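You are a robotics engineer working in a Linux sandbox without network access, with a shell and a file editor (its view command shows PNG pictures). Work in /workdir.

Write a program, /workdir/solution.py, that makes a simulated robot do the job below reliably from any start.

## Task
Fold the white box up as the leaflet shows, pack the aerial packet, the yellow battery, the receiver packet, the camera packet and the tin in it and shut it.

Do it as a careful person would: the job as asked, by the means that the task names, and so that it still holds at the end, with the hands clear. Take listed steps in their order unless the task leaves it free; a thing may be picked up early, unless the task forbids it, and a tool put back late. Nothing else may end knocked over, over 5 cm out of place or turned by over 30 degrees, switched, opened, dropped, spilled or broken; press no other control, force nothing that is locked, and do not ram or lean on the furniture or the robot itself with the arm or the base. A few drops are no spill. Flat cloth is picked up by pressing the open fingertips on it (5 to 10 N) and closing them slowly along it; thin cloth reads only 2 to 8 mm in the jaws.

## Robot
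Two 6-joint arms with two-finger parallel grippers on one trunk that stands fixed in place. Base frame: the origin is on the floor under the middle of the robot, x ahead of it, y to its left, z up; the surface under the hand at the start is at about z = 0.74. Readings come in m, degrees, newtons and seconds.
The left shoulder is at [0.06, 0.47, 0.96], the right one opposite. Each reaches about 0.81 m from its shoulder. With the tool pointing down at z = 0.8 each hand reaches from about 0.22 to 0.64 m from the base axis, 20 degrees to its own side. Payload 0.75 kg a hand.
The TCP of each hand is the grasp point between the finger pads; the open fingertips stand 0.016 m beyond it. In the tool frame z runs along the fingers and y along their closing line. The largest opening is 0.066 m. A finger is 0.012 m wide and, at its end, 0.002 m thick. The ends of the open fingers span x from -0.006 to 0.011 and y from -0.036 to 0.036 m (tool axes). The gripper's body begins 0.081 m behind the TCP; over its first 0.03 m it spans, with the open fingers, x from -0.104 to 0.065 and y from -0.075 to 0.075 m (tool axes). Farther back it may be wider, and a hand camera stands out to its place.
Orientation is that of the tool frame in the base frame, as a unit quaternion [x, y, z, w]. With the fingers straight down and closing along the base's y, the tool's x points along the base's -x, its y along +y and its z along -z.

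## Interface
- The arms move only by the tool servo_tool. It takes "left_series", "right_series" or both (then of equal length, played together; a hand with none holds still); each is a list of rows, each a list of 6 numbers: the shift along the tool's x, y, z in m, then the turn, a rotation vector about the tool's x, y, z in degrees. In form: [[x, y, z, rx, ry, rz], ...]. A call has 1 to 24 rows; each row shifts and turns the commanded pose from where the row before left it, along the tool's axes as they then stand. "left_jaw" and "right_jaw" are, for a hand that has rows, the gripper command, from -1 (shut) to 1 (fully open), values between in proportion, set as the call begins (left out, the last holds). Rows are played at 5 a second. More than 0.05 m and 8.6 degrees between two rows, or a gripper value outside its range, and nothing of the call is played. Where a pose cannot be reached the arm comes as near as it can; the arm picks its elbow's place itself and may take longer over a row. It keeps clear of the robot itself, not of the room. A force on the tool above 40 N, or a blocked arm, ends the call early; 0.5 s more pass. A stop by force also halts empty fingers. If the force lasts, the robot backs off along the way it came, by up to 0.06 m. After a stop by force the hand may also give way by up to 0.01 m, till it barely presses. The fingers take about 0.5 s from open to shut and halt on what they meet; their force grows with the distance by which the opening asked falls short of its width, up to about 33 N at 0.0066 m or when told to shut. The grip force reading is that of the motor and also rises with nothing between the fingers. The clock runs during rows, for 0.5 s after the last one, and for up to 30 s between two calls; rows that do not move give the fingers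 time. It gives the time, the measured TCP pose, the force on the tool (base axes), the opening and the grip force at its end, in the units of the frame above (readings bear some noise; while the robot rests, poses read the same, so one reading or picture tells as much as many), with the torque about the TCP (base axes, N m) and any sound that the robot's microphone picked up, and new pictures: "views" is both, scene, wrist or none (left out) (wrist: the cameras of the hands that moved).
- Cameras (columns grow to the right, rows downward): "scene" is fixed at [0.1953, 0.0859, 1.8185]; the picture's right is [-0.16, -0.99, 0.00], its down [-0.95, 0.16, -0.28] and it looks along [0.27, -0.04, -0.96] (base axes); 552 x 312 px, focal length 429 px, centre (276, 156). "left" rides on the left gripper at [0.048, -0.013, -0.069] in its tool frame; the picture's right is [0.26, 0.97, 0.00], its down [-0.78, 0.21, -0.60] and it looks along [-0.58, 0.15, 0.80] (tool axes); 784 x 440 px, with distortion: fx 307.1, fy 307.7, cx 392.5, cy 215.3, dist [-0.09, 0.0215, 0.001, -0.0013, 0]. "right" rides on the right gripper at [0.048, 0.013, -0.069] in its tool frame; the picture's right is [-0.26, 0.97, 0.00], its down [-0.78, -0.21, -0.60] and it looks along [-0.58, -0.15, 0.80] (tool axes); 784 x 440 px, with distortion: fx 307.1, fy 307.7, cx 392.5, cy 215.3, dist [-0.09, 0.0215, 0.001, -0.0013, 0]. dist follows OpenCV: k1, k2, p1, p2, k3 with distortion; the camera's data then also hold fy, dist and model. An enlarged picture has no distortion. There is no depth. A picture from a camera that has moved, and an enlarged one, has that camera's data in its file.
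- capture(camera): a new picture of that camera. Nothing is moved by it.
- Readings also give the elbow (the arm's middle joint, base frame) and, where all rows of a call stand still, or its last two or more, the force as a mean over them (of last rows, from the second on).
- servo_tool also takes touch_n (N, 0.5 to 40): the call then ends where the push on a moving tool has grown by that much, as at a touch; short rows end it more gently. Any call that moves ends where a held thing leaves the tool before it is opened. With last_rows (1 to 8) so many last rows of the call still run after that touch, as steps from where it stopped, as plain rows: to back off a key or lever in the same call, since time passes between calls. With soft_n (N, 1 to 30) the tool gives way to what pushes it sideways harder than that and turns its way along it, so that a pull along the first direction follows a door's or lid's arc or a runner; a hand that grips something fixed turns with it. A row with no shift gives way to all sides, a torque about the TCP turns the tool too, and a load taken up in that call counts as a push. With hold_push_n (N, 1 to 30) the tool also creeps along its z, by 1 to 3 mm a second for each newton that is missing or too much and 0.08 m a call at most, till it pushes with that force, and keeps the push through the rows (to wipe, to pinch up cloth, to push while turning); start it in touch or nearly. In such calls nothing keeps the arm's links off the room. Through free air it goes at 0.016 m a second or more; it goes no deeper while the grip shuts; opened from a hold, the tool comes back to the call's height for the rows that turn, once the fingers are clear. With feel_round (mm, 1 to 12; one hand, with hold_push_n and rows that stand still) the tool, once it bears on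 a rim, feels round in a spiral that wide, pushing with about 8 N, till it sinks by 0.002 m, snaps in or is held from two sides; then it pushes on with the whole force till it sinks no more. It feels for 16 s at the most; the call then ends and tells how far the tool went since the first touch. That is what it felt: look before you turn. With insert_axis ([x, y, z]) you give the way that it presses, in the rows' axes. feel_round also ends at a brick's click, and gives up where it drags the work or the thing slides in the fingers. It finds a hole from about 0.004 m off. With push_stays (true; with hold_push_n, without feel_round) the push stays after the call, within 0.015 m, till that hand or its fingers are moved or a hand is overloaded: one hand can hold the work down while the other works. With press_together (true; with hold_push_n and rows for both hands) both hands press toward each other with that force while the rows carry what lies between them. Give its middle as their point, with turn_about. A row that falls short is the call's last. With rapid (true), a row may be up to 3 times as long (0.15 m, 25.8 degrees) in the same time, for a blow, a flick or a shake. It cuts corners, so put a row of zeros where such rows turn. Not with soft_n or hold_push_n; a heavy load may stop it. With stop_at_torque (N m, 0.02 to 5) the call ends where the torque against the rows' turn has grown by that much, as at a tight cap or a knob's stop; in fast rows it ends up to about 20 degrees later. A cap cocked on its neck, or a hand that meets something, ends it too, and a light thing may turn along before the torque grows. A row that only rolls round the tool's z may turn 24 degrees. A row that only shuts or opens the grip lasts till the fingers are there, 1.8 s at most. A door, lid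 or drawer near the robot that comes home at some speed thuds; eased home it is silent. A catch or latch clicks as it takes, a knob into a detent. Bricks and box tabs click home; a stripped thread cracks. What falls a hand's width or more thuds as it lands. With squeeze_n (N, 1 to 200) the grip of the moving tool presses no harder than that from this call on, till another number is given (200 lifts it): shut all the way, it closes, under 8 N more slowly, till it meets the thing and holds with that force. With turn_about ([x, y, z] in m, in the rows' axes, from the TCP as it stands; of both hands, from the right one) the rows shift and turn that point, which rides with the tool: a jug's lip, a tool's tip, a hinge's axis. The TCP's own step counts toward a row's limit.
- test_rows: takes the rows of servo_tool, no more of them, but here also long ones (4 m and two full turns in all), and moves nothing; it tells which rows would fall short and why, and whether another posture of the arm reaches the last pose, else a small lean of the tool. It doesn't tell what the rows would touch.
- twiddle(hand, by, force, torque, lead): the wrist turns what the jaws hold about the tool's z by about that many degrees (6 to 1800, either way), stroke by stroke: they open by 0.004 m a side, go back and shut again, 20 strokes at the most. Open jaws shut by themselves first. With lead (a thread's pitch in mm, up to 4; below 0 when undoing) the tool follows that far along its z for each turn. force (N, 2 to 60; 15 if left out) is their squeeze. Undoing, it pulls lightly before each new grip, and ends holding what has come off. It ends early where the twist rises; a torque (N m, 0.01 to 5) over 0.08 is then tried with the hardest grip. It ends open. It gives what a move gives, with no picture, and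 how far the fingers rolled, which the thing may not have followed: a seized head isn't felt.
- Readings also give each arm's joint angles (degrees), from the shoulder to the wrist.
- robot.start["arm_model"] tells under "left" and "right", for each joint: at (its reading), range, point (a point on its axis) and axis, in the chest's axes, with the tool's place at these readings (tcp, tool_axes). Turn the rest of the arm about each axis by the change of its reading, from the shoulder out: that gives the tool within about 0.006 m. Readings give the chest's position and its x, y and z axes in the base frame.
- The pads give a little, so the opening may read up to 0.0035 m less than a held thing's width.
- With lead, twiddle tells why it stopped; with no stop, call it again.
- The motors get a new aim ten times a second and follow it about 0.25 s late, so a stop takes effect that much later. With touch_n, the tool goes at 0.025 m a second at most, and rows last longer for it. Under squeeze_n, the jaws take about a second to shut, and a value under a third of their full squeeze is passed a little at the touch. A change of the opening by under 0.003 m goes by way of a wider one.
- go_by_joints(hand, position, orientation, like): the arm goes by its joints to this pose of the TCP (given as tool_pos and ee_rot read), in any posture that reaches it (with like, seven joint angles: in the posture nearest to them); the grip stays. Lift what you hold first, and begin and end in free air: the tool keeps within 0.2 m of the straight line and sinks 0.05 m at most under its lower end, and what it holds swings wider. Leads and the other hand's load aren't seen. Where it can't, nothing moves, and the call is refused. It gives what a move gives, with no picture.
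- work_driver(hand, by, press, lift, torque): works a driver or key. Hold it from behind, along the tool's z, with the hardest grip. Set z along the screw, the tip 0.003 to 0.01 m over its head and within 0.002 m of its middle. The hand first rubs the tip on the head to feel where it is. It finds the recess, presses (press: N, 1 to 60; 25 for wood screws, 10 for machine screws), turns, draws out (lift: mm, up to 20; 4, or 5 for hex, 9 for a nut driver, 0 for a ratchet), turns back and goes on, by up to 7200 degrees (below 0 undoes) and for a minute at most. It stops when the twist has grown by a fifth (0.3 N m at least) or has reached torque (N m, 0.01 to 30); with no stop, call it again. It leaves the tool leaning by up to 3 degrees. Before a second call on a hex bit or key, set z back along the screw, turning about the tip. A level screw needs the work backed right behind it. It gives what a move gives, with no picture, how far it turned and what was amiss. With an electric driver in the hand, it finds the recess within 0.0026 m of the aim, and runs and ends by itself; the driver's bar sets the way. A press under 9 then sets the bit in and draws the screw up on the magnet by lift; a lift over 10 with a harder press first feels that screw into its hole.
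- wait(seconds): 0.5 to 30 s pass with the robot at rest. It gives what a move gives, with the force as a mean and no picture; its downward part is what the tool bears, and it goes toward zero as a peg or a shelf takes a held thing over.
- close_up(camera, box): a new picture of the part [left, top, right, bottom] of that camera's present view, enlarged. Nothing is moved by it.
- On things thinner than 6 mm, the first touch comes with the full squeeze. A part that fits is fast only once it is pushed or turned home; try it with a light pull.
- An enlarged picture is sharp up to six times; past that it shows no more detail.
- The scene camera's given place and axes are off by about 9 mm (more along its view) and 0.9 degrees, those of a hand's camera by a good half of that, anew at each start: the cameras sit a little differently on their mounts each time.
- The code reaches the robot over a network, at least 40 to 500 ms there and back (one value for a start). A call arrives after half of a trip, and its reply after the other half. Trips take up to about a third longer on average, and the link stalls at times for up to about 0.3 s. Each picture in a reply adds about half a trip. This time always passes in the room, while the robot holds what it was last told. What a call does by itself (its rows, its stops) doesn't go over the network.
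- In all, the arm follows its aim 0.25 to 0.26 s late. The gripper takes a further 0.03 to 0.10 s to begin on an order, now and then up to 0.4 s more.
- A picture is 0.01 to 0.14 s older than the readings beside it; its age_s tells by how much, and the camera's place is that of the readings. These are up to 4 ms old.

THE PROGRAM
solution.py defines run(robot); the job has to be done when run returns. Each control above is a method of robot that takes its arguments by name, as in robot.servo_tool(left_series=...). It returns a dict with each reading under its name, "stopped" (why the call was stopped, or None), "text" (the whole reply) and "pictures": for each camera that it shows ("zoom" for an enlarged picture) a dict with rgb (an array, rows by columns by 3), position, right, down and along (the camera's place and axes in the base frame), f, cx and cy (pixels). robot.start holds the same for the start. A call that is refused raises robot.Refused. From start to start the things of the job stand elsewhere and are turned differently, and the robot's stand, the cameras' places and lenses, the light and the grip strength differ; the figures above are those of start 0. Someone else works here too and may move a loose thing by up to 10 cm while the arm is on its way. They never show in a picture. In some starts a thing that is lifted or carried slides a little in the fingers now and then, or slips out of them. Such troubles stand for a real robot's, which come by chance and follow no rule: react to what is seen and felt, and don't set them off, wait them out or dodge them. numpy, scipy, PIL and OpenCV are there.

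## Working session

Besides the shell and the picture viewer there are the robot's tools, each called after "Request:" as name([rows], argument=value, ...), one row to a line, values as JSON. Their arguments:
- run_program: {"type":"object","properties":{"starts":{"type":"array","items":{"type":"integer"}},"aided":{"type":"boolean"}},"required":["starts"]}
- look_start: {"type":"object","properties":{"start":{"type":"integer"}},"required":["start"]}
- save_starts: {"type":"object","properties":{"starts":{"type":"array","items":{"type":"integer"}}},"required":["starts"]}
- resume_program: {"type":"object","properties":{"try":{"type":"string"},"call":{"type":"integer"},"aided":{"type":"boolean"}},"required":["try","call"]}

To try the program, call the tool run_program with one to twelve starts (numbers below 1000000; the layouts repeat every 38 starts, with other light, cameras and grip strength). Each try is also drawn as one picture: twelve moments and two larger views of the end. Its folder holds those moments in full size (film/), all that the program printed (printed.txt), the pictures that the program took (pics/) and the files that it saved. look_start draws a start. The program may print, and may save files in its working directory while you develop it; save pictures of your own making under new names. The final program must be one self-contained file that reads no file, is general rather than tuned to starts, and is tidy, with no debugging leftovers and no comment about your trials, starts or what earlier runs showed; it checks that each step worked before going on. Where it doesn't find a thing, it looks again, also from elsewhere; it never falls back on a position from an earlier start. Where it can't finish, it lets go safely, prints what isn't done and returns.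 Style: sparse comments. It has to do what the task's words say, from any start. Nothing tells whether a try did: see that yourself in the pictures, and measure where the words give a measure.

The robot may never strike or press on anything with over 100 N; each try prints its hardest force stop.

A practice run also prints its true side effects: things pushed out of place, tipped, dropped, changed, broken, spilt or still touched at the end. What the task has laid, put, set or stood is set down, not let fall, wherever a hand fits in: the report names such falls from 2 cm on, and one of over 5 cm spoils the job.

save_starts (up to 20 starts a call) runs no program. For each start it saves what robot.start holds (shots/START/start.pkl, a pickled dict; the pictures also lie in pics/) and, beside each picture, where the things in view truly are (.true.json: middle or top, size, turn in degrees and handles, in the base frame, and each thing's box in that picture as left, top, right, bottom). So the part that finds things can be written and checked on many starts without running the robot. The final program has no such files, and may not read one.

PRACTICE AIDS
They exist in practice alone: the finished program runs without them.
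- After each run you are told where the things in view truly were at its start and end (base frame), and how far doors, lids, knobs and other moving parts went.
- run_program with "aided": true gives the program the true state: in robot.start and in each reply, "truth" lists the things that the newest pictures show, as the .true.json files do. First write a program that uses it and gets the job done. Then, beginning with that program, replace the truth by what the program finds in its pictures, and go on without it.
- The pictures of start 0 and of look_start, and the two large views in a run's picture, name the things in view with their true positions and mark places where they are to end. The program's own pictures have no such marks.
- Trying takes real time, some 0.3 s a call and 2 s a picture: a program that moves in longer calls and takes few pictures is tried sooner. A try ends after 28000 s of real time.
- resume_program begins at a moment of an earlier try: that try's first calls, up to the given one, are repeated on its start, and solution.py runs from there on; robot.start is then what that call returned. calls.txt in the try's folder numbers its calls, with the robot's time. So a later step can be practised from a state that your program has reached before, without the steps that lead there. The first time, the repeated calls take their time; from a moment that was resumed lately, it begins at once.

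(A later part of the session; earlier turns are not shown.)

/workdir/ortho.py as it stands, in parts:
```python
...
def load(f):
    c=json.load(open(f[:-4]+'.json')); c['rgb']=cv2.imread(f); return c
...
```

```bash
cd /workdir; cat dev.py f1.py
```

```text
import pickle,os
np.set_printoptions(precision=1,suppress=True,linewidth=170)
def tipof(a): return a.pose[0]+a.pose[1]@TIP
def at(p,R,y=0.0): return (np.array(p,float)-R@(TIP+[0,y,0]),R)
def ang(g,name):
    v=[t['now'] for t in g.reply['truth'] if t['name']=='white box '+name]
    return v[0] if v else None
def forced(a,pose,F):
    return (pose[0],pose[1],np.array(F,float))
def padpose(p,R,n,w=0.066):
    """pose that puts the lowest corner of the pad facing n at p"""
    y=-np.sign(R[:,1]@n)*w/2
    x=0.003+0.005*np.clip(-R[2,0]*10,-1,1)
    return (np.array(p,float)-R@np.array([x,y,0.016]),R)
def padof(a,n,w=0.066):
    return a.pose[0]-padpose([0,0,0],a.pose[1],n,w)[0]
def angs(g): return ' '.join(f"{t['name'][10:].replace('left','N').replace('right','F').replace(' ','_')}={t['now']:.0f}" for t in g.reply['truth'] if 'now' in t and abs(t['now'])>0.4)
def boxs(g):
    b=[t for t in g.reply['truth'] if t['name']=='white box']
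    return f"{[round(v*1000) for v in b[0]['centre']]} {b[0]['yaw']:.0f} {b[0]['tilt']}" if b else ''
def I(v): return '['+' '.join(f'{x:.0f}' for x in v)+']'
TN={'front':'front wall','rim':'wall top','inner':'inner wall','back':'back wall','lid':'lid','flap':'lid flap'}
for _a,_b in (('near','left'),('far','right')):
    for _c,_d in (('side','side'),('front ear','front ear'),('back ear','back ear'),('wing','lid wing')): TN[_a+' '+_c]=_b+' '+_d
def tpose(b,p,R,w=None,n=None):
    """box-frame tip (or pad facing n, opening w mm) -> world pose"""
    R=b.R@R
    if n is None: return (b.p(p)-R@TIP,R)
    return padpose(b.p(p),R,b.R@n,w/1000)
def jawv(w): return w/33-1
def park(g,*arms):
    for a in arms:
        up=(a.goal[0]+[0,0,max(0,0.90-a.goal[0][2])],a.goal[1])
        g.move({a:up})
    for a in arms:
        g.travel(a,REST[a.side])
def held(b,a,side=(0,0,0)): return forced(a,a.held,-a.down*Z+b.R@np.array(side,float))
def brace(g,b,a,side):
    g.move({a:held(b,a,side)},step=0.005,free=False)
def press(g,b,a,p,R,F=25,z=3):
    R=b.R@R
    g.move({a:[at(b.p([p[0],p[1],70]),R),at(b.p([p[0],p[1],z+7]),R)]},jaws={a:-1})
    for h in np.arange(z+3,z-8,-1.5):
        g.move({a:at(b.p([p[0],p[1],h]),R)},free=False)
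        if a.force[2]>6: break
    a.held=a.goal; a.down=12; o=f'press z={b.inv(tipof(a))[2]:.1f}'
    for i in range(5):
        brace(g,b,a,(0,0,0)); o+=f' {a.down:.0f}:{I(b.R.T@a.force)}{I(b.R.T@a.feel())}'
        if a.force[2]>F-2 or MOCK: break
        a.down+=0.7*(F-a.force[2])
    print(o)
def unpress(g,b,a,h=70):
    g.move({a:[a.held,(a.held[0]+[0,0,h/1000],a.held[1])]},step=0.02)
def padrot(out,shovel,tilt,along):
    """tool whose closing line crosses an edge; it leans outward by shovel and points toward along by tilt"""
    out=np.array(out,float); along=np.array(along,float)
    Q=spin(np.cross(Z,out),shovel)
    return Q@frame(along*sin(tilt)-Z*cos(tilt),-along)

MOCK=not os.getcwd().startswith('/workdir/runs') and os.path.exists('mock.py')
SHOTS=[]
def truebox(g):
    t=[t for t in g.reply['truth'] if t['name']=='white box'][0]; return np.array([t['centre'][0]*1000,t['centre'][1]*1000,t['yaw']])
def truang(g): return {k:ang(g,v) for k,v in TN.items() if ang(g,v) is not None}
def keep(g,b,name,v,tag):
    SHOTS.append(dict(tag=tag,name=name,view={k:x for k,x in v.__dict__.items() if k!='soft'},state=b.state.copy(),cover=b.cover.copy(),mounts=dict(b.mounts),angles=dict(b.angles),truth=truang(g),box=truebox(g) if any(t['name']=='white box' for t in g.reply['truth']) else None,
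        arms={k:(a.joints,a.width) for k,a in g.arms.items()}))
    pickle.dump(SHOTS,open('shots.pkl','wb'))
def look(g,b,name,moved=(2,0.7),doubt=None,tag=''):
    if MOCK: return
    b.angles.update(truang(g)); b.loosen(*moved); v=b.shoot(name); keep(g,b,name,v,tag); f=b.fit(name,v,doubt); b.accept(f); return f
class Loud(Rig):
    def take(s,r):
        if r['stopped']: print('!!',r['t'],r['stopped'][:90])
        for l in r['text'].split('\n'):
            if 'click' in l or 'thud' in l or 'out of reach' in l: print('>>',l[:110])
        return Rig.take(s,r)
def begin(robot,start):
    g=Loud(robot); b=World(g); b.state[18:]=truebox(g); b.loosen(4,1); path=f'/workdir/cal/{start}.pkl'
    if MOCK: return g,b
    if os.path.exists(path):
        state,b.cover,b.mounts,off=pickle.load(open(path,'rb')); b.state=np.r_[state[:18],truebox(g)+off]; b.loosen(0.5,0.3)
        for k,a in g.arms.items(): a.correct(b.state[b.PARTS[k]])
        b.angles.update(truang(g)); return g,b
    park(g,*g.arms.values())
    for k,a in g.arms.items():
        e=-SIGN[k]; y=65+e*65
        for p,R in (([-60,y+e*60,80],frame(lean(-90*e,20),e*Y)),([40,y+e*60,70],frame(lean(-90*e,10),e*Y)),([0,y+e*60,130],frame(-Z,-X))):
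            g.jump(a,tpose(b,p,R)); v=b.shoot(k)
            if k not in b.mounts: b.mounts[k]=find_mount(v,k,a.width)
            b.accept(b.fit(k,v))
        park(g,a)
    b.accept(b.fit('scene',b.shoot('scene')))
    print('cal',b.state); pickle.dump((b.state,b.cover,b.mounts,b.state[18:]-truebox(g)),open(path,'wb')); return g,b
def seen(g,b,a,doubt,tag=''):
    """true tool pose in the box frame (m) from a picture, without changing the world"""
    if MOCK: return a.pose
    b.angles.update(truang(g)); v=b.shoot(a.side); keep(g,b,a.side,v,tag)
    p,R=b.camera(a.side,v,b.state); p,R=b.R.T@(p-b.c*1000),b.R.T@R
    f=Fit(v,lambda x:(p+x[:3],rexp(np.radians(x[3:]))@R),np.diag([4,4,3,1,1,1.])**2,b.angles,doubt)
    m=b.mounts[a.side]; R=f.pose[1]@m[1].T; return b.p(f.pose[0]-R@m[0]),b.R@R
class Lever:
    def __init__(s,g,b,a,h,name,crease,out,rho,along,tilt=12,sh=8):
        s.__dict__.update(g=g,b=b,a=a,h=h,name=name,crease=np.array([*crease,0.0]),out=np.array(out,float),rho=rho,along=along,tilt=tilt,sh=sh,log=name+':')
    def tip(s): t=s.b.inv(padof(s.a,-s.b.R@s.out,s.a.width))-s.crease; return np.array([t@s.out,t[2]])
    def force(s,raw=False): F=s.b.R.T@(s.a.force if raw else s.a.feel()); return np.array([F@s.out,F[2]])
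    def pose(s,p,F=(0,0),sh=None):
        sh=sh or s.sh
        return forced(s.a,tpose(s.b,s.crease+p[0]*s.out+p[1]*Z,padrot(s.out,sh,s.tilt,s.along),66,-s.out),s.b.R@(F[0]*s.out+F[1]*Z))
    def go(s,path,brace=0,**k): return s.g.move({s.a:path,s.h:held(s.b,s.h,s.out*brace)},**{'step':0.005,'free':False,**k})
    def note(s,t=''): s.log+=f' {t}{I(s.tip())}{I(s.force())}:{ang(s.g,TN[s.name])}'
    def meet(s,far=0):
        u=s.rho+3
        s.go([s.pose((u+far,30)),s.pose((u+far,7)),s.pose((u,5))],step=0.012,free=True)
        for z in np.arange(3,-6,-1.5):
            s.go(s.pose((u,z)))
            if s.force(True)[1]>6: break
        z0=s.tip()[1]
        s.pivot=np.array([-1.5,z0]); s.go(s.arc(0,8,-3),4); s.note('met')
    def arc(s,th,n,t,r=None,sh=None):
        e=np.array([cos(th),sin(th)])
        return s.pose(s.pivot+(r or s.rho)*e,-n*e+t*np.array([-e[1],e[0]]),sh)
    def pry(s,want,upto):
        n=8; th=1
        for i in range(20):
            s.go(s.arc(th,n,1),min(0.5*n,8)); d=s.tip()-s.pivot; r=np.linalg.norm(d); now=math.degrees(math.atan2(d[1],d[0])); N=s.force()@d/r
            s.log+=f' {now:.0f}/{ang(s.g,TN[s.name]):.0f}/{n:.0f}>{N:.0f}'
            if now>upto or r<s.rho-7: break
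            n+=np.clip(0.6*(want-N),-3,4)
            if N>want-3 or now>3: th+=4
        s.th,s.n=th,n; s.log+=f' n={n:.0f} r={r:.0f} L{I(s.b.R.T@s.h.feel())}'
        return r>s.rho-7
    def leave(s):
        t=s.tip(); s.go([s.pose(t+[3,2]),s.pose((s.rho+8,t[1]+2))],step=0.01,free=True); s.note('set')
    def swing(s,top,dwell=20,deep=12,lay=25,back=True):
        def sh(th): return np.interp(th,[60,top],[s.sh,lay])
        def P(th): return s.arc(th,s.n*np.clip((75-th)/40,0,1),1+th/40,s.rho-deep*np.clip((th-40)/35,0,1),sh(th))
        for part in np.array_split(np.linspace(s.th+4,top,18),3):
            s.go([P(th) for th in part],4,step=0.008); s.note()
        if dwell: s.g.take(s.g.robot.wait(seconds=dwell))
        r=s.rho-deep
        if back: s.go([s.pose((r*cos(th),r*sin(th)+3),sh=sh(th)) for th in np.arange(top-15,55,-15)]+[s.pose((r*cos(55)+5,75)),s.pose((30,110))],step=0.012,free=True)
def flip(g,b,a,h,name,crease,out,rho,along,top,N=15,tilt=12,sh=8,**k):
    s=Lever(g,b,a,h,name,crease,out,rho,along,tilt,sh)
    g.travel(a,s.pose((rho+5,110))); g.move({a:s.pose((rho+5,30))},jaws={a:1})
    for i in range(4):
        look(g,b,a.side,(3,1)); was=ang(g,TN[name]); s.meet()
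        if MOCK: s.pivot[:]=0; s.th,s.n=25,10; break
        if was>2.5:
            if s.pry(10,20): break
        else: s.pry(N+i,21)
        s.leave(); print(s.log,boxs(g)); s.log=''; s.go(s.pose((rho+5,30)),free=True)
    else: raise Trouble('no lift')
    s.swing(top,**k); print(s.log,'| set',ang(g,TN[name]),boxs(g)); return s
def sides(g,b):
    L,R=g.arms['left'],g.arms['right']
    RL=frame(lean(-80,42),Y)
    g.travel(L,tpose(b,[0,70,130],RL)); press(g,b,L,[0,22],RL,25)
    for sg,name in ((-1,'near side'),(1,'far side')):
        flip(g,b,R,L,name,(sg*101.5,-30),sg*X,48.2,Y,140,tilt=(12,35)[sg>0])
def ear(g,b,a,sg,e,dwell=8):
    n=sg*X; name=('near','far')[sg>0]+(' front ear',' back ear')[e>0]; o=[name]
    t=(20,38)[sg>0]; R1=spin(np.cross(Z,n),6)@frame(lean(-90*e,t),e*Y); R2=frame(lean(-90*e,t),e*Y)
    def s(): o.append(f'{I(b.inv(tipof(a)))}F{I(b.R.T@a.feel())}w{a.width*1000:.0f}:{ang(g,TN[name])}/{ang(g,TN[name.split()[0]+" side"])}')
    def O(x,y,z=14): return tpose(b,[sg*x,e*y,z],R1,66,-n)
    def P(x,y,z=16,W=66): return tpose(b,[sg*x,e*y,z],R2,W,n)
    g.travel(a,O(122,120,90)); g.move({a:O(122,120,70)},jaws={a:1}); look(g,b,a.side,(3,1))
    g.move({a:O(122,120)},step=0.02)
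    g.move({a:[O(100,122),O(80,115),O(66,98),O(60,76)]},step=0.01,free=False); s()
    g.move({a:[O(60,90),O(70,125),O(75,150)]},step=0.015); s()
    g.move({a:P(62,145)},step=0.02)
    g.move({a:[P(62,110),P(60,78),P(60,52)]},step=0.01,free=False); s()
    for w in (45,28,14):
        g.move({a:P(100-w/2+(w-14)*-0.13,50,16,w)},jaws={a:jawv(w)},step=0.004,rest=2,free=False)
    s(); dwell and g.take(g.robot.wait(seconds=dwell))
    g.move({a:P(82,50,16,36)},jaws={a:jawv(36)},rest=2,free=False)
    g.move({a:P(82,65,90,36)},step=0.02); print(*o,'set',ang(g,TN[name]),ang(g,TN[name.split()[0]+" side"]),boxs(g))

def short(g,*names): return '/'.join('-' if ang(g,TN[k]) is None else f'{ang(g,TN[k]):.0f}' for k in names)
def front(g,b,a,h):
    s=Lever(g,b,a,h,'front',(0,-81.7),-Y,101,X,0)
    g.travel(a,s.pose((106,110))); g.move({a:s.pose((106,30))},jaws={a:1})
    look(g,b,a.side,(3,1)); s.meet(); s.pry(12,35); s.leave(); print(s.log,short(g,'front','rim','inner'),boxs(g))
    roll(g,b,a,h,True)
def roll(g,b,a,h,low):
    def P(p,al,w): return tpose(b,[0,-81.7+p[0],p[1]],padrot(-Y,al,0,X),w,-Y)
    def tip(): return b.inv(padof(a,-b.R@Y,a.width))[1:]+[81.7,0]
    load=np.zeros(2)
    def step(p,al,w,brace,tag,tries=3,**k):
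        nonlocal load
        for i in range(tries):
            g.move({a:forced(a,P(p,al,max(w,2)),b.R@np.r_[0,load]),h:held(b,h,-Y*brace)},jaws={a:jawv(w)},step=0.008,free=False,**k)
            err=np.array(p)-tip(); load=np.clip(load+0.6*err,-16,16)
            if np.linalg.norm(err)<4 or np.linalg.norm(a.force)>28: break
        if str(tag) not in '65 80 95 45 60 75'.split(): print(tag,i,I(tip()),I(err),I((b.R.T@a.feel())[1:]),f'w{a.width*1000:.0f}',short(g,'front','rim','inner'),short(g,'near side','near front ear','far side','far front ear'))
    if low:
        g.move({a:[P((-125,70),30,2),P((-125,25),45,2),P((-110,9),45,2)]},jaws={a:-1},step=0.02)
        g.move({a:[P((-78*cos(t),1.5+78*sin(t)),45,2) for t in (7,20,35,50)]},step=0.01,free=False)
    else:
        g.travel(a,P((-70,130),30,2)); look(g,b,a.side,(3,1)); g.move({a:P((-60,70),45,2)},jaws={a:-1})
    for t in (65,80,95): step((-76*cos(t),1.5+76*sin(t)),45,56,3,t)
    for f in range(45,151,15):
        r=np.interp(f,[45,90,135,170],[26,38,39,40]); rim=min(90,.8*f)
        B=np.array([0,49.4])+6.9*np.array([sin(rim),cos(rim)])+r*np.array([sin(f),cos(f)])+1.5*np.array([-cos(f),sin(f)])
        A=np.array([np.interp(f,[45,60],[-9,-2.5]),np.interp(f,[45,90,135,180],[34,28,20,10])])
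        d=B-A; step(B,math.degrees(math.atan2(d[1],d[0])),min(66,np.linalg.norm(d)-(f>150)*3),5,f)
        if np.linalg.norm(a.force)>30: g.move({a:P(tip()+[0,60],30,50)},jaws={a:jawv(50)}); return
    def pinch(z,al,w,tag):
        g.move({a:forced(a,P((-1.5+a.width*1000,z),al,a.width*1000),b.R@np.r_[0,1,0]),h:held(b,h)},jaws={a:jawv(w)},step=0.004,turn=3,free=False,rest=3)
        print(tag,I(tip()),I((b.R.T@a.feel())[1:]),f'w{a.width*1000:.0f}',short(g,'front','rim','inner'),boxs(g))
    pinch(9,0,24,'a'); pinch(9,0,0,'b')
    for z,al in ((9,-8),(9,4),(9,-8),(9,4),(14,0),(20,0)): pinch(z,al,0,(z,al))
    B=tip(); load*=0; step(B+[8,0],0,28,0,'open',1,rest=3)
    g.move({a:P(B+[8,90],0,28)}); print(angs(g),boxs(g))
def gripfront(g,b,a):
    RR=padrot(-Y,0,0,X); g.travel(a,tpose(b,[0,-78.3,110],RR)); g.move({a:tpose(b,[0,-78.3,80],RR)},jaws={a:0}); look(g,b,a.side,(3,1))
    g.move({a:tpose(b,[0,-78.3,22],RR)},step=0.02); g.move({a:a.goal},jaws={a:-1},rest=4); a.held=a.goal; a.down=6; brace(g,b,a,(0,0,0))
def ungrip(g,b,a):
    g.move({a:a.held},jaws={a:0},rest=3); g.move({a:(a.held[0]+0.09*Z,a.held[1])})
```

```bash
cd /workdir; for f in f2.py e21.py e22.py e23.py e24.py e28.py e29.py go.sh mk.sh mock.py pr.sh mont.py off.py lay2.py; do echo "#### $f"; cat $f; done; nproc; free -g
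```

```text
#### f2.py
def raise_lid(g,b):
    L,R=g.arms['left'],g.arms['right']
    RR=frame(lean(90,20),Y)
    g.travel(R,tpose(b,[0,-20,130],RR)); press(g,b,R,[0,-20],RR,25)
    s=Lever(g,b,L,R,'lid',(0,129.6),Y,154.5,X,0)
    g.travel(L,s.pose((190,110))); g.move({L:s.pose((190,60))},jaws={L:1})
    look(g,b,'left',(3,1)); s.meet(30); s.pry(10,30); s.swing(70,0,8,15,False); print(s.log,short(g,'back','lid','flap'),boxs(g))
    s.go([s.pose((146*cos(t),146*sin(t)),sh=12) for t in (55,40)]+[s.pose((165,100),sh=12),s.pose((175,160),sh=12)],step=0.02,free=True)
    g.move({L:[LP(g,b,(320,120),40),LP(g,b,(290,58),62)]},jaws={L:-1},step=0.02)
    g.move({L:[LP(g,b,p,al) for p,al in (((245,58),62),((215,108),65),((168,138),65),((140,46),62),((141,30),52),((140,6),47),((121,7),47))]},step=0.015,free=False); lnote(g,b,'wedge')
    for t in (25,45,60): backpush(g,b,t,0.6); lnote(g,b,t)
    g.move({L:[LP(g,b,(125,18),54),LP(g,b,(150,20),54)],R:held(b,R)},step=0.015); lnote(g,b,'set')
    unpress(g,b,R,90); park(g,R)
def LP(g,b,p,al,F=(0,0),w=0): return forced(None,tpose(b,[0,*p],padrot(Y,al,0,X),w,-Y),b.R@np.r_[0,F])
def RP(g,b,p,al,F=(0,0),w=0): return forced(None,tpose(b,[0,*p],padrot(-Y,al,0,X),w,-Y),b.R@np.r_[0,F])
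def lnote(g,b,t):
    L,R=g.arms['left'],g.arms['right']
    print(t,I(b.inv(padof(L,-b.R@Y,L.width))[1:]),I((b.R.T@L.feel())[1:]),I(b.inv(padof(R,-b.R@Y,R.width))[1:]),I((b.R.T@R.feel())[1:]),short(g,'back','lid','flap','near back ear'),boxs(g))
def backpush(g,b,t,share):
    L,R=g.arms['left'],g.arms['right']
    T=np.interp(t,[10,90],[4,5]); F=np.array([-T*sin(t),0.5*T*cos(t)])
    g.move({L:LP(g,b,(81.6+37*cos(t),1.5+37*sin(t)),np.interp(t,[10,50],[47,60]),F),R:held(b,R,-F[0]*share*Y)},step=0.008,free=False)
def shut(g,b):
    L,R=g.arms['left'],g.arms['right']
    g.travel(R,RP(g,b,(-125,110),50)); look(g,b,'right',(3,1))
    g.move({R:[RP(g,b,(-105,42),50),RP(g,b,(-84,42),50)]},step=0.02); R.held=R.goal; R.down=0
    g.move({L:[LP(g,b,(175,30),60),LP(g,b,(185,22),72,w=66)]},jaws={L:1},step=0.02)
    for p,al,F in (((135,18),72,0),((120,20),73,2),((108,24),75,4),((96,28),77,6),((83,31),78,6),((83,33),55,6),((83,34),35,6)):
        g.move({L:LP(g,b,p,al,(-F,-2*(al<50)),66),R:held(b,R,F*0.8*Y)},step=0.008,turn=4,free=False)
    g.move({L:LP(g,b,(87,35),35,(0,-2),66),R:held(b,R)},step=0.004,free=False); lnote(g,b,'eased')
    def C(la,f,r=26): t=90+la; return np.array([81.6+153*cos(t)+r*cos(t+f)+1.5*sin(t+f)-1,49.5+153*sin(t)+r*sin(t+f)-1.5*cos(t+f)-1.8])
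    g.move({R:[RP(g,b,(-125,44),50),RP(g,b,(-120,130),63,w=36),RP(g,b,C(56,52),63,w=36)]},step=0.02,jaws={R:jawv(36)})
    for p,F,l in ((C(69,52),0,35),(C(69,72),3,35),(C(70,88),6,34),(C(71,97),8,33),((-66,70),11,32),((-66,62),11,28),((-66,55),11,24)):
        g.move({R:RP(g,b,p,63,(F,-1-2*(F>10)),36),L:LP(g,b,(85,35),l,(-0.7*F,-2),66)},step=0.004,turn=4,free=False); lnote(g,b,I(p))
    if not MOCK and ang(g,'lid')<75: return
    g.move({R:RP(g,b,(-74,57),63,w=36),L:LP(g,b,(87,34),23,(0,-4),66)},step=0.004,free=False); lnote(g,b,'off')
    g.move({R:[RP(g,b,(-95,70),60,w=36),RP(g,b,(-100,110),40)]},step=0.015); lnote(g,b,'out')
    g.move({R:[RP(g,b,(-55,95),40),RP(g,b,(-55,52),40,(0,-4)),RP(g,b,(-55,47),40,(0,-12))]},jaws={R:-1},step=0.008,free=False); lnote(g,b,'pressed')
    g.move({L:[LP(g,b,(95,45),19,w=66),LP(g,b,(100,110),19,w=66)]},step=0.015)
    g.move({R:[RP(g,b,(-55,55),40),RP(g,b,(-55,120),40)]},step=0.01); lnote(g,b,'free')
    park(g,L,R); g.take(g.robot.wait(seconds=30)); lnote(g,b,'end'); print(angs(g))
#### e21.py
def run(robot):
    g,b=begin(robot,9); L,R=g.arms['left'],g.arms['right']
    sides(g,b); unpress(g,b,L,20); press(g,b,L,[0,60],frame(lean(-80,42),Y),18)
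    for sg in (1,-1): ear(g,b,R,sg,-1)
    park(g,R); unpress(g,b,L); park(g,L)
#### e22.py
def run(robot):
    g,b=begin(robot,9); L,R=g.arms['left'],g.arms['right']
    RL=frame(lean(-80,42),Y)
    g.travel(L,tpose(b,[0,70,130],RL)); press(g,b,L,[0,45],RL,22)
    roll(g,b,R,L,False)
    park(g,R); unpress(g,b,L); park(g,L)
#### e23.py
def run(robot):
    g,b=begin(robot,9); L,R=g.arms['left'],g.arms['right']
    gripfront(g,b,R)
    for sg in (1,-1): ear(g,b,L,sg,1,0)
    park(g,L); ungrip(g,b,R); park(g,R)
    RR=frame(lean(65,42),-Y)
    g.travel(R,tpose(b,[0,180,130],RR)); press(g,b,R,[0,200],RR,25)
    for sg,name in ((-1,'near wing'),(1,'far wing')):
        flip(g,b,L,R,name,(sg*97.1,245),sg*X,40.3,-Y,150,tilt=(12,35)[sg>0],dwell=5,deep=10)
    park(g,L); unpress(g,b,R); park(g,R)
#### e24.py
def run(robot):
    g,b=begin(robot,9); L,R=g.arms['left'],g.arms['right']
    RR=frame(lean(65,42),-Y)
    g.travel(R,tpose(b,[0,190,130],RR)); press(g,b,R,[-10,215],RR,26)
    flip(g,b,L,R,'flap',(25,282.6),Y,40.2,X,168,N=18,tilt=5,sh=14,dwell=20,deep=10,lay=40)
    park(g,L); unpress(g,b,R); park(g,R)
#### e28.py
def run(robot):
    g,b=begin(robot,9); L,R=g.arms['left'],g.arms['right']
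    RR=frame(lean(65,42),-Y)
    g.travel(R,tpose(b,[0,190,130],RR)); press(g,b,R,[-10,215],RR,26)
    flip(g,b,L,R,'flap',(25,282.6),Y,40.2,X,100,N=18,tilt=5,sh=14,dwell=0,deep=10,lay=20)
    park(g,L); unpress(g,b,R); park(g,R)
    raise_lid(g,b); shut(g,b)
#### e29.py
def run(robot):
    g,b=begin(robot,9); shut(g,b)
#### go.sh
#!/bin/bash
# go.sh START files... : build an experiment and dry-run it
n=$1; shift; ./mk.sh core.py box.py eye.py dev.py "$@" && python3 mock.py $n 2>&1 | tail -${T:-8}
#### mk.sh
#!/bin/bash
# joins the given files into solution.py
cat "$@" | grep -v -E '^from (kin|dev|model|vis|core|box|eye|hand|fold) import' > /workdir/solution.py; python3 -m py_compile /workdir/solution.py
#### mock.py
"""dry run of solution.py on a purely kinematic stand-in: python3 mock.py START [-v]"""
import types,sys,pickle,json,runpy,io,contextlib
from core import *
SEEN=set()
class Refused(Exception): pass
class Mock:
    Refused=Refused
    def __init__(s,n):
        s.start=pickle.load(open(f'shots/{n}/start.pkl','rb')); s.T=json.load(open(f'shots/{n}/pics/000_scene.true.json'))['things']; s.start['truth']=s.T
        s.a={h:types.SimpleNamespace(pose=Arm(h,s.start).pose,q=Arm(h,s.start).q,width=0.066) for h in SIGN}; s.t=0; s.n=0; s.pics=0
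    def rep(s,stopped=None):
        r=dict(s.start); s.n+=1; r['t']=s.t; r['stopped']=stopped; r['text']='t:'
        for h,a in s.a.items():
            r[h+'_tool_pos']=list(a.pose[0]); r[h+'_ee_rot']=list(Rotation.from_matrix(a.pose[1]).as_quat()); r[h+'_joint angles']=list(np.insert(a.q,2,0)); r[h+'_width']=a.width; r[h+'_ft_force']=[0,0,10.0*((a.pose[0]+a.pose[1]@TIP)[2]<TABLE+0.004)]
        return r
    def chk(s,h):
        a=s.a[h]; q=inverse(h,a.pose,a.q); w=[]
        if q is None: w.append('unreachable')
        else:
            if (q<LIMITS[:,0]+2).any() or (q>LIMITS[:,1]-2).any(): w.append(f'limit {q.round()}')
            if abs(q-a.q).max()>35 and s.servo: w.append(f'singular {q.round()}')
            if q[2]<36: w.append(f'stretched {q[2]:.0f}')
            a.q=q
        B={k:hull(k,x.pose,x.width) for k,x in s.a.items()}; c=clearance(B['left'],B['right'])
        if c<0.008: w.append(f'hands {c*1000:.0f}')
        b=B[h][:8]
        if (b[:,2]-b[:,3]).min()<TABLE+0.003: w.append('table')
        bb=B[h]; d=np.hypot(np.maximum(bb[:,0]-0.175,0),np.maximum(bb[:,2]-0.835,0))-bb[:,3]
        if d.min()<0.006: w.append(f'platform {d.min()*1000:.0f}')
        key=(s.n,h,tuple(x.split()[0] for x in w))
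        if w and key not in SEEN: sys.stderr.write(f'  call {s.n} {h} {w}\n')
        SEEN.add(key)
    def servo_tool(s,**k):
        s.servo=True; n=0
        for i in range(24):
            for h,a in s.a.items():
                rows=k.get(h+'_series') or []
                if h+'_jaw' in k: a.width=0.033*(k[h+'_jaw']+1)
                if i<len(rows):
                    n=i+1; r=np.array(rows[i]); assert np.linalg.norm(r[:3])<=0.05 and np.linalg.norm(r[3:])<=8.6
                    a.pose=(a.pose[0]+a.pose[1]@r[:3],a.pose[1]@rexp(np.radians(r[3:]))); s.chk(h)
                    if 'touch_n' in k and (a.pose[0]+a.pose[1]@TIP)[2]<TABLE+0.002: s.t+=1+.2*n; return s.rep('touch')
        s.t+=.8+.2*n; s.pics+=k.get('views','none')!='none'
        return s.rep()
    def go_by_joints(s,hand,position,orientation,like=None):
        s.servo=False; a=s.a[hand]; a.pose=(np.array(position),Rotation.from_quat(orientation).as_matrix()); a.q=inverse(hand,a.pose) if inverse(hand,a.pose) is not None else a.q; s.chk(hand); s.t+=2; return s.rep()
    def wait(s,seconds): s.t+=seconds; return s.rep()
    def capture(s,camera): s.pics+=1; return s.rep()
    def close_up(s,camera,box): s.pics+=1; r=s.rep(); r['pictures']=dict(r['pictures'],zoom=r['pictures'][camera]); return r
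m=Mock(int(sys.argv[1])); f=runpy.run_path('solution.py')['run']
with contextlib.redirect_stdout(sys.stdout if '-v' in sys.argv else io.StringIO()): f(m)
print('mock ok: calls',m.n,'time',round(m.t),'pictures',m.pics)
#### pr.sh
#!/bin/bash
# head of the newest printout (the tool reply shows the tail)
f=$(ls -d runs/* | tail -1)/printed.txt
head -c -1900 $f | cut -c1-${1:-170}
#### mont.py
import sys,cv2,numpy as np
def mont(files,cols,out,scale=1.0,labels=None):
    ims=[cv2.imread(f) if isinstance(f,str) else f for f in files]
    ims=[cv2.resize(i,None,fx=scale,fy=scale,interpolation=cv2.INTER_AREA if scale<1 else cv2.INTER_CUBIC) for i in ims]
    h=max(i.shape[0] for i in ims);w=max(i.shape[1] for i in ims)
    rows=(len(ims)+cols-1)//cols
    M=np.zeros((rows*h,cols*w,3),np.uint8)
    for k,i in enumerate(ims):
        i=i.copy()
        l=labels[k] if labels else (files[k][-28:] if isinstance(files[k],str) else str(k))
        cv2.putText(i,l,(3,14),0,0.45,(0,255,255),1)
        M[k//cols*h:k//cols*h+i.shape[0],k%cols*w:k%cols*w+i.shape[1]]=i
    cv2.imwrite(out,M)
if __name__=='__main__':
    mont(sys.argv[4:],int(sys.argv[2]),sys.argv[1],float(sys.argv[3]))
#### off.py
"""offline helpers"""
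import sys,pickle
from eye import *
np.set_printoptions(precision=1,suppress=True,linewidth=190)
FLAT={k:0.0 for k in NAMES}
def draw(f,scale=1):
    o=cv2.resize(f.view.rgb[...,::-1],None,fx=scale,fy=scale,interpolation=cv2.INTER_CUBIC)
    for u,h in zip(f.pixels,f.hits): cv2.circle(o,(int((u[0]+.5)*scale),int((u[1]+.5)*scale)),1+(scale>1),(0,200,0) if h else (0,0,255),-1)
    return o
def grid(ims,cols,scale=1,name='v/a.png'):
    ims=[cv2.resize(i,None,fx=scale,fy=scale,interpolation=cv2.INTER_AREA) for i in ims]
    while len(ims)%cols: ims.append(ims[0]*0)
    cv2.imwrite(name,np.vstack([np.hstack(ims[i:i+cols]) for i in range(0,len(ims),cols)]))
#### lay2.py
import json,pickle,sys
from eye import *
ims=[]; S=0.005
for n in range(38):
    s=pickle.load(open(f'shots/{n}/start.pkl','rb')); v=View(s['pictures']['scene'])
    ys=np.arange(0.7,-0.7,-S); xs=np.arange(0.9,0.1,-S)
    P=np.stack(np.broadcast_arrays(xs[:,None],ys[None,:],0.74),-1); uv=v.project(P,v.pose).astype(np.float32)
    o=cv2.remap(v.rgb[...,::-1].copy(),uv[...,0],uv[...,1],cv2.INTER_LINEAR)
    f=lambda x,y:(int((0.7-y)/S),int((0.9-x)/S))
    T={}
    for c in ('scene','left','right'): T.update({t['name']:t for t in json.load(open(f'shots/{n}/pics/000_{c}.true.json'))['things']})
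    b=T['white box']
    for pn in PANELS.values():
        Q=np.array(pn[3])/1000@rz(b['yaw'])[:2,:2].T+b['centre'][:2]; cv2.polylines(o,[np.array([f(*q) for q in Q])],True,(255,0,255),1)
    for k in ('aerial packet','yellow battery','receiver packet','camera packet','tin'):
        if k in T: cv2.circle(o,f(*T[k]['centre'][:2]),7,(0,255,255),1)
    cv2.putText(o,str(n),(5,20),0,0.7,(0,255,0),2); ims.append(o)
while len(ims)%5: ims.append(ims[0]*0)
G=np.vstack([np.hstack(ims[i:i+5]) for i in range(0,len(ims),5)])
cv2.imwrite('v/a.png',G)
2
               total        used        free      shared  buff/cache   available
Mem:               3           0           3           0           0           3
Swap:              0           0           0
```

```bash
cd /workdir; python3 lay2.py; python3 - <<'E'
import json
T=json.load(open('shots/9/pics/000_scene.true.json'))
print(T.keys())
for t in T['things']: print(t)
E
```

```text
dict_keys(['time_s', 'things'])
{'name': 'white box', 'centre': [0.406, -0.065, 0.741], 'size': [0.203, 0.163, 0.003], 'yaw': -5.0, 'tilt': 0, 'foot_top_z': [0.74, 0.743], 'box': [277, 110, 335, 172]}
{'name': 'aerial packet', 'centre': [0.555, 0.364, 0.751], 'size': [0.096, 0.024, 0.022], 'yaw': 133.0, 'tilt': 0, 'foot_top_z': [0.74, 0.762], 'box': [163, 117, 184, 144]}
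{'name': 'white box inside', 'top': [0.407, -0.064, 0.743], 'size': [0.176, 0.126], 'yaw': -5.0}
{'name': 'yellow battery', 'centre': [0.314, -0.41, 0.75], 'size': [0.067, 0.03, 0.021], 'yaw': 108.0, 'tilt': 0, 'foot_top_z': [0.74, 0.761], 'box': [400, 130, 420, 147]}
{'name': 'receiver packet', 'centre': [0.301, 0.372, 0.75], 'size': [0.054, 0.038, 0.02], 'yaw': -95.0, 'tilt': 0, 'foot_top_z': [0.74, 0.76], 'box': [178, 194, 196, 209]}
{'name': 'camera packet', 'centre': [0.367, 0.508, 0.751], 'size': [0.048, 0.036, 0.022], 'yaw': -70.0, 'tilt': 0, 'foot_top_z': [0.74, 0.762]}
{'name': 'tin', 'centre': [0.48, -0.374, 0.751], 'size': [0.043, 0.043, 0.022], 'yaw': -159.0, 'tilt': 0, 'foot_top_z': [0.74, 0.762], 'box': [380, 92, 391, 100]}
{'name': 'white box lid flap', 'centre': [0.432, 0.236, 0.741], 'handles': [[0.433, 0.248, 0.741]], 'moves': 'turns', 'axis': [1.0, -0.08, 0.0], 'pivot': [0.43, 0.216, 0.741], 'now': 0.0, 'shut_open': [90.0, 0.0], 'box': [210, 131, 228, 180]}
{'name': 'white box lid', 'centre': [0.424, 0.14, 0.741], 'moves': 'turns', 'axis': [1.0, -0.08, 0.0], 'pivot': [0.417, 0.064, 0.741], 'now': 0.0, 'shut_open': [90.0, 0.0], 'box': [221, 121, 273, 182]}
{'name': 'white box left lid wing', 'centre': [0.309, 0.153, 0.741], 'handles': [[0.296, 0.165, 0.741]], 'moves': 'turns', 'axis': [0.08, 1.0, 0.0], 'pivot': [0.327, 0.149, 0.741], 'now': 0.0, 'shut_open': [90.0, 0.0], 'box': [231, 174, 272, 192]}
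{'name': 'white box right lid wing', 'centre': [0.539, 0.134, 0.741], 'handles': [[0.554, 0.143, 0.741]], 'moves': 'turns', 'axis': [-0.08, -1.0, 0.0], 'pivot': [0.52, 0.132, 0.741], 'now': 0.0, 'shut_open': [90.0, 0.0], 'box': [225, 113, 262, 125]}
{'name': 'white box left front ear', 'centre': [0.272, -0.162, 0.741], 'handles': [[0.28, -0.185, 0.741]], 'moves': 'turns', 'axis': [-1.0, 0.08, 0.0], 'pivot': [0.274, -0.133, 0.741], 'now': -0.0, 'shut_open': [90.0, 0.0], 'box': [334, 162, 353, 177]}
{'name': 'white box back wall', 'centre': [0.415, 0.04, 0.741], 'moves': 'turns', 'axis': [1.0, -0.08, 0.0], 'pivot': [0.413, 0.016, 0.741], 'now': -0.0, 'shut_open': [90.0, 0.0], 'box': [263, 117, 288, 175]}
{'name': 'white box front wall', 'centre': [0.397, -0.171, 0.741], 'moves': 'turns', 'axis': [-1.0, 0.08, 0.0], 'pivot': [0.4, -0.147, 0.741], 'now': -0.0, 'shut_open': [90.0, 0.0], 'box': [322, 107, 349, 164]}
{'name': 'white box wall top', 'centre': [0.395, -0.198, 0.741], 'moves': 'turns', 'axis': [-1.0, 0.08, 0.0], 'pivot': [0.395, -0.194, 0.741], 'now': -0.0, 'shut_open': [90.0, 0.0], 'box': [337, 112, 350, 161]}
{'name': 'white box left side', 'centre': [0.281, -0.055, 0.741], 'moves': 'turns', 'axis': [0.08, 1.0, 0.0], 'pivot': [0.305, -0.057, 0.741], 'now': 0.0, 'shut_open': [90.0, 0.0], 'box': [288, 164, 337, 186]}
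```

View /workdir/v/a.png

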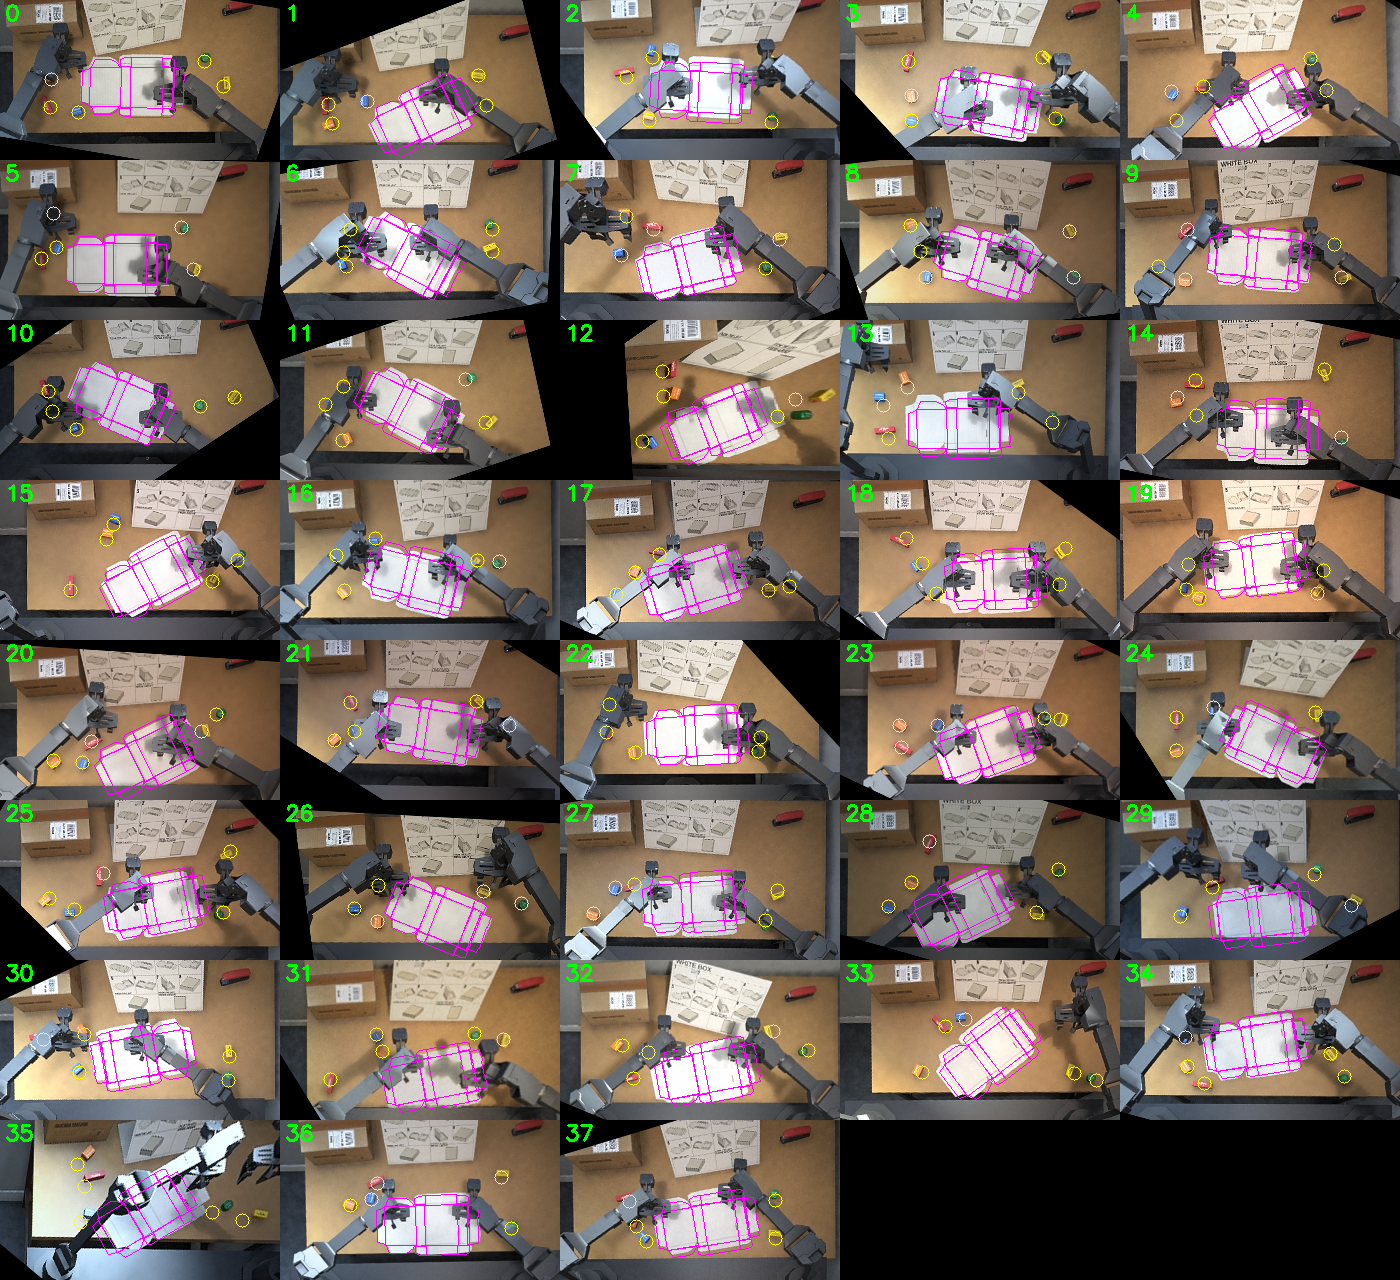

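```bash
cd /workdir; for r in 037 038 043 045 050 053; do ls runs/${r}_start9/pics | grep -c png; done; ls runs/045_start9/pics | head -30; python3 mont.py v/a.png 2 0.9 $(ls runs/045_start9/pics/*.png | sed -n '4,9p')
```

```text
10
2
1
7
4
1
302_right.json
302_right.png
309_left.json
309_left.png
324_left.json
324_left.png
355_left.json
355_left.png
376_left.json
376_left.png
403_left.json
403_left.png
422_left.json
422_left.png
```

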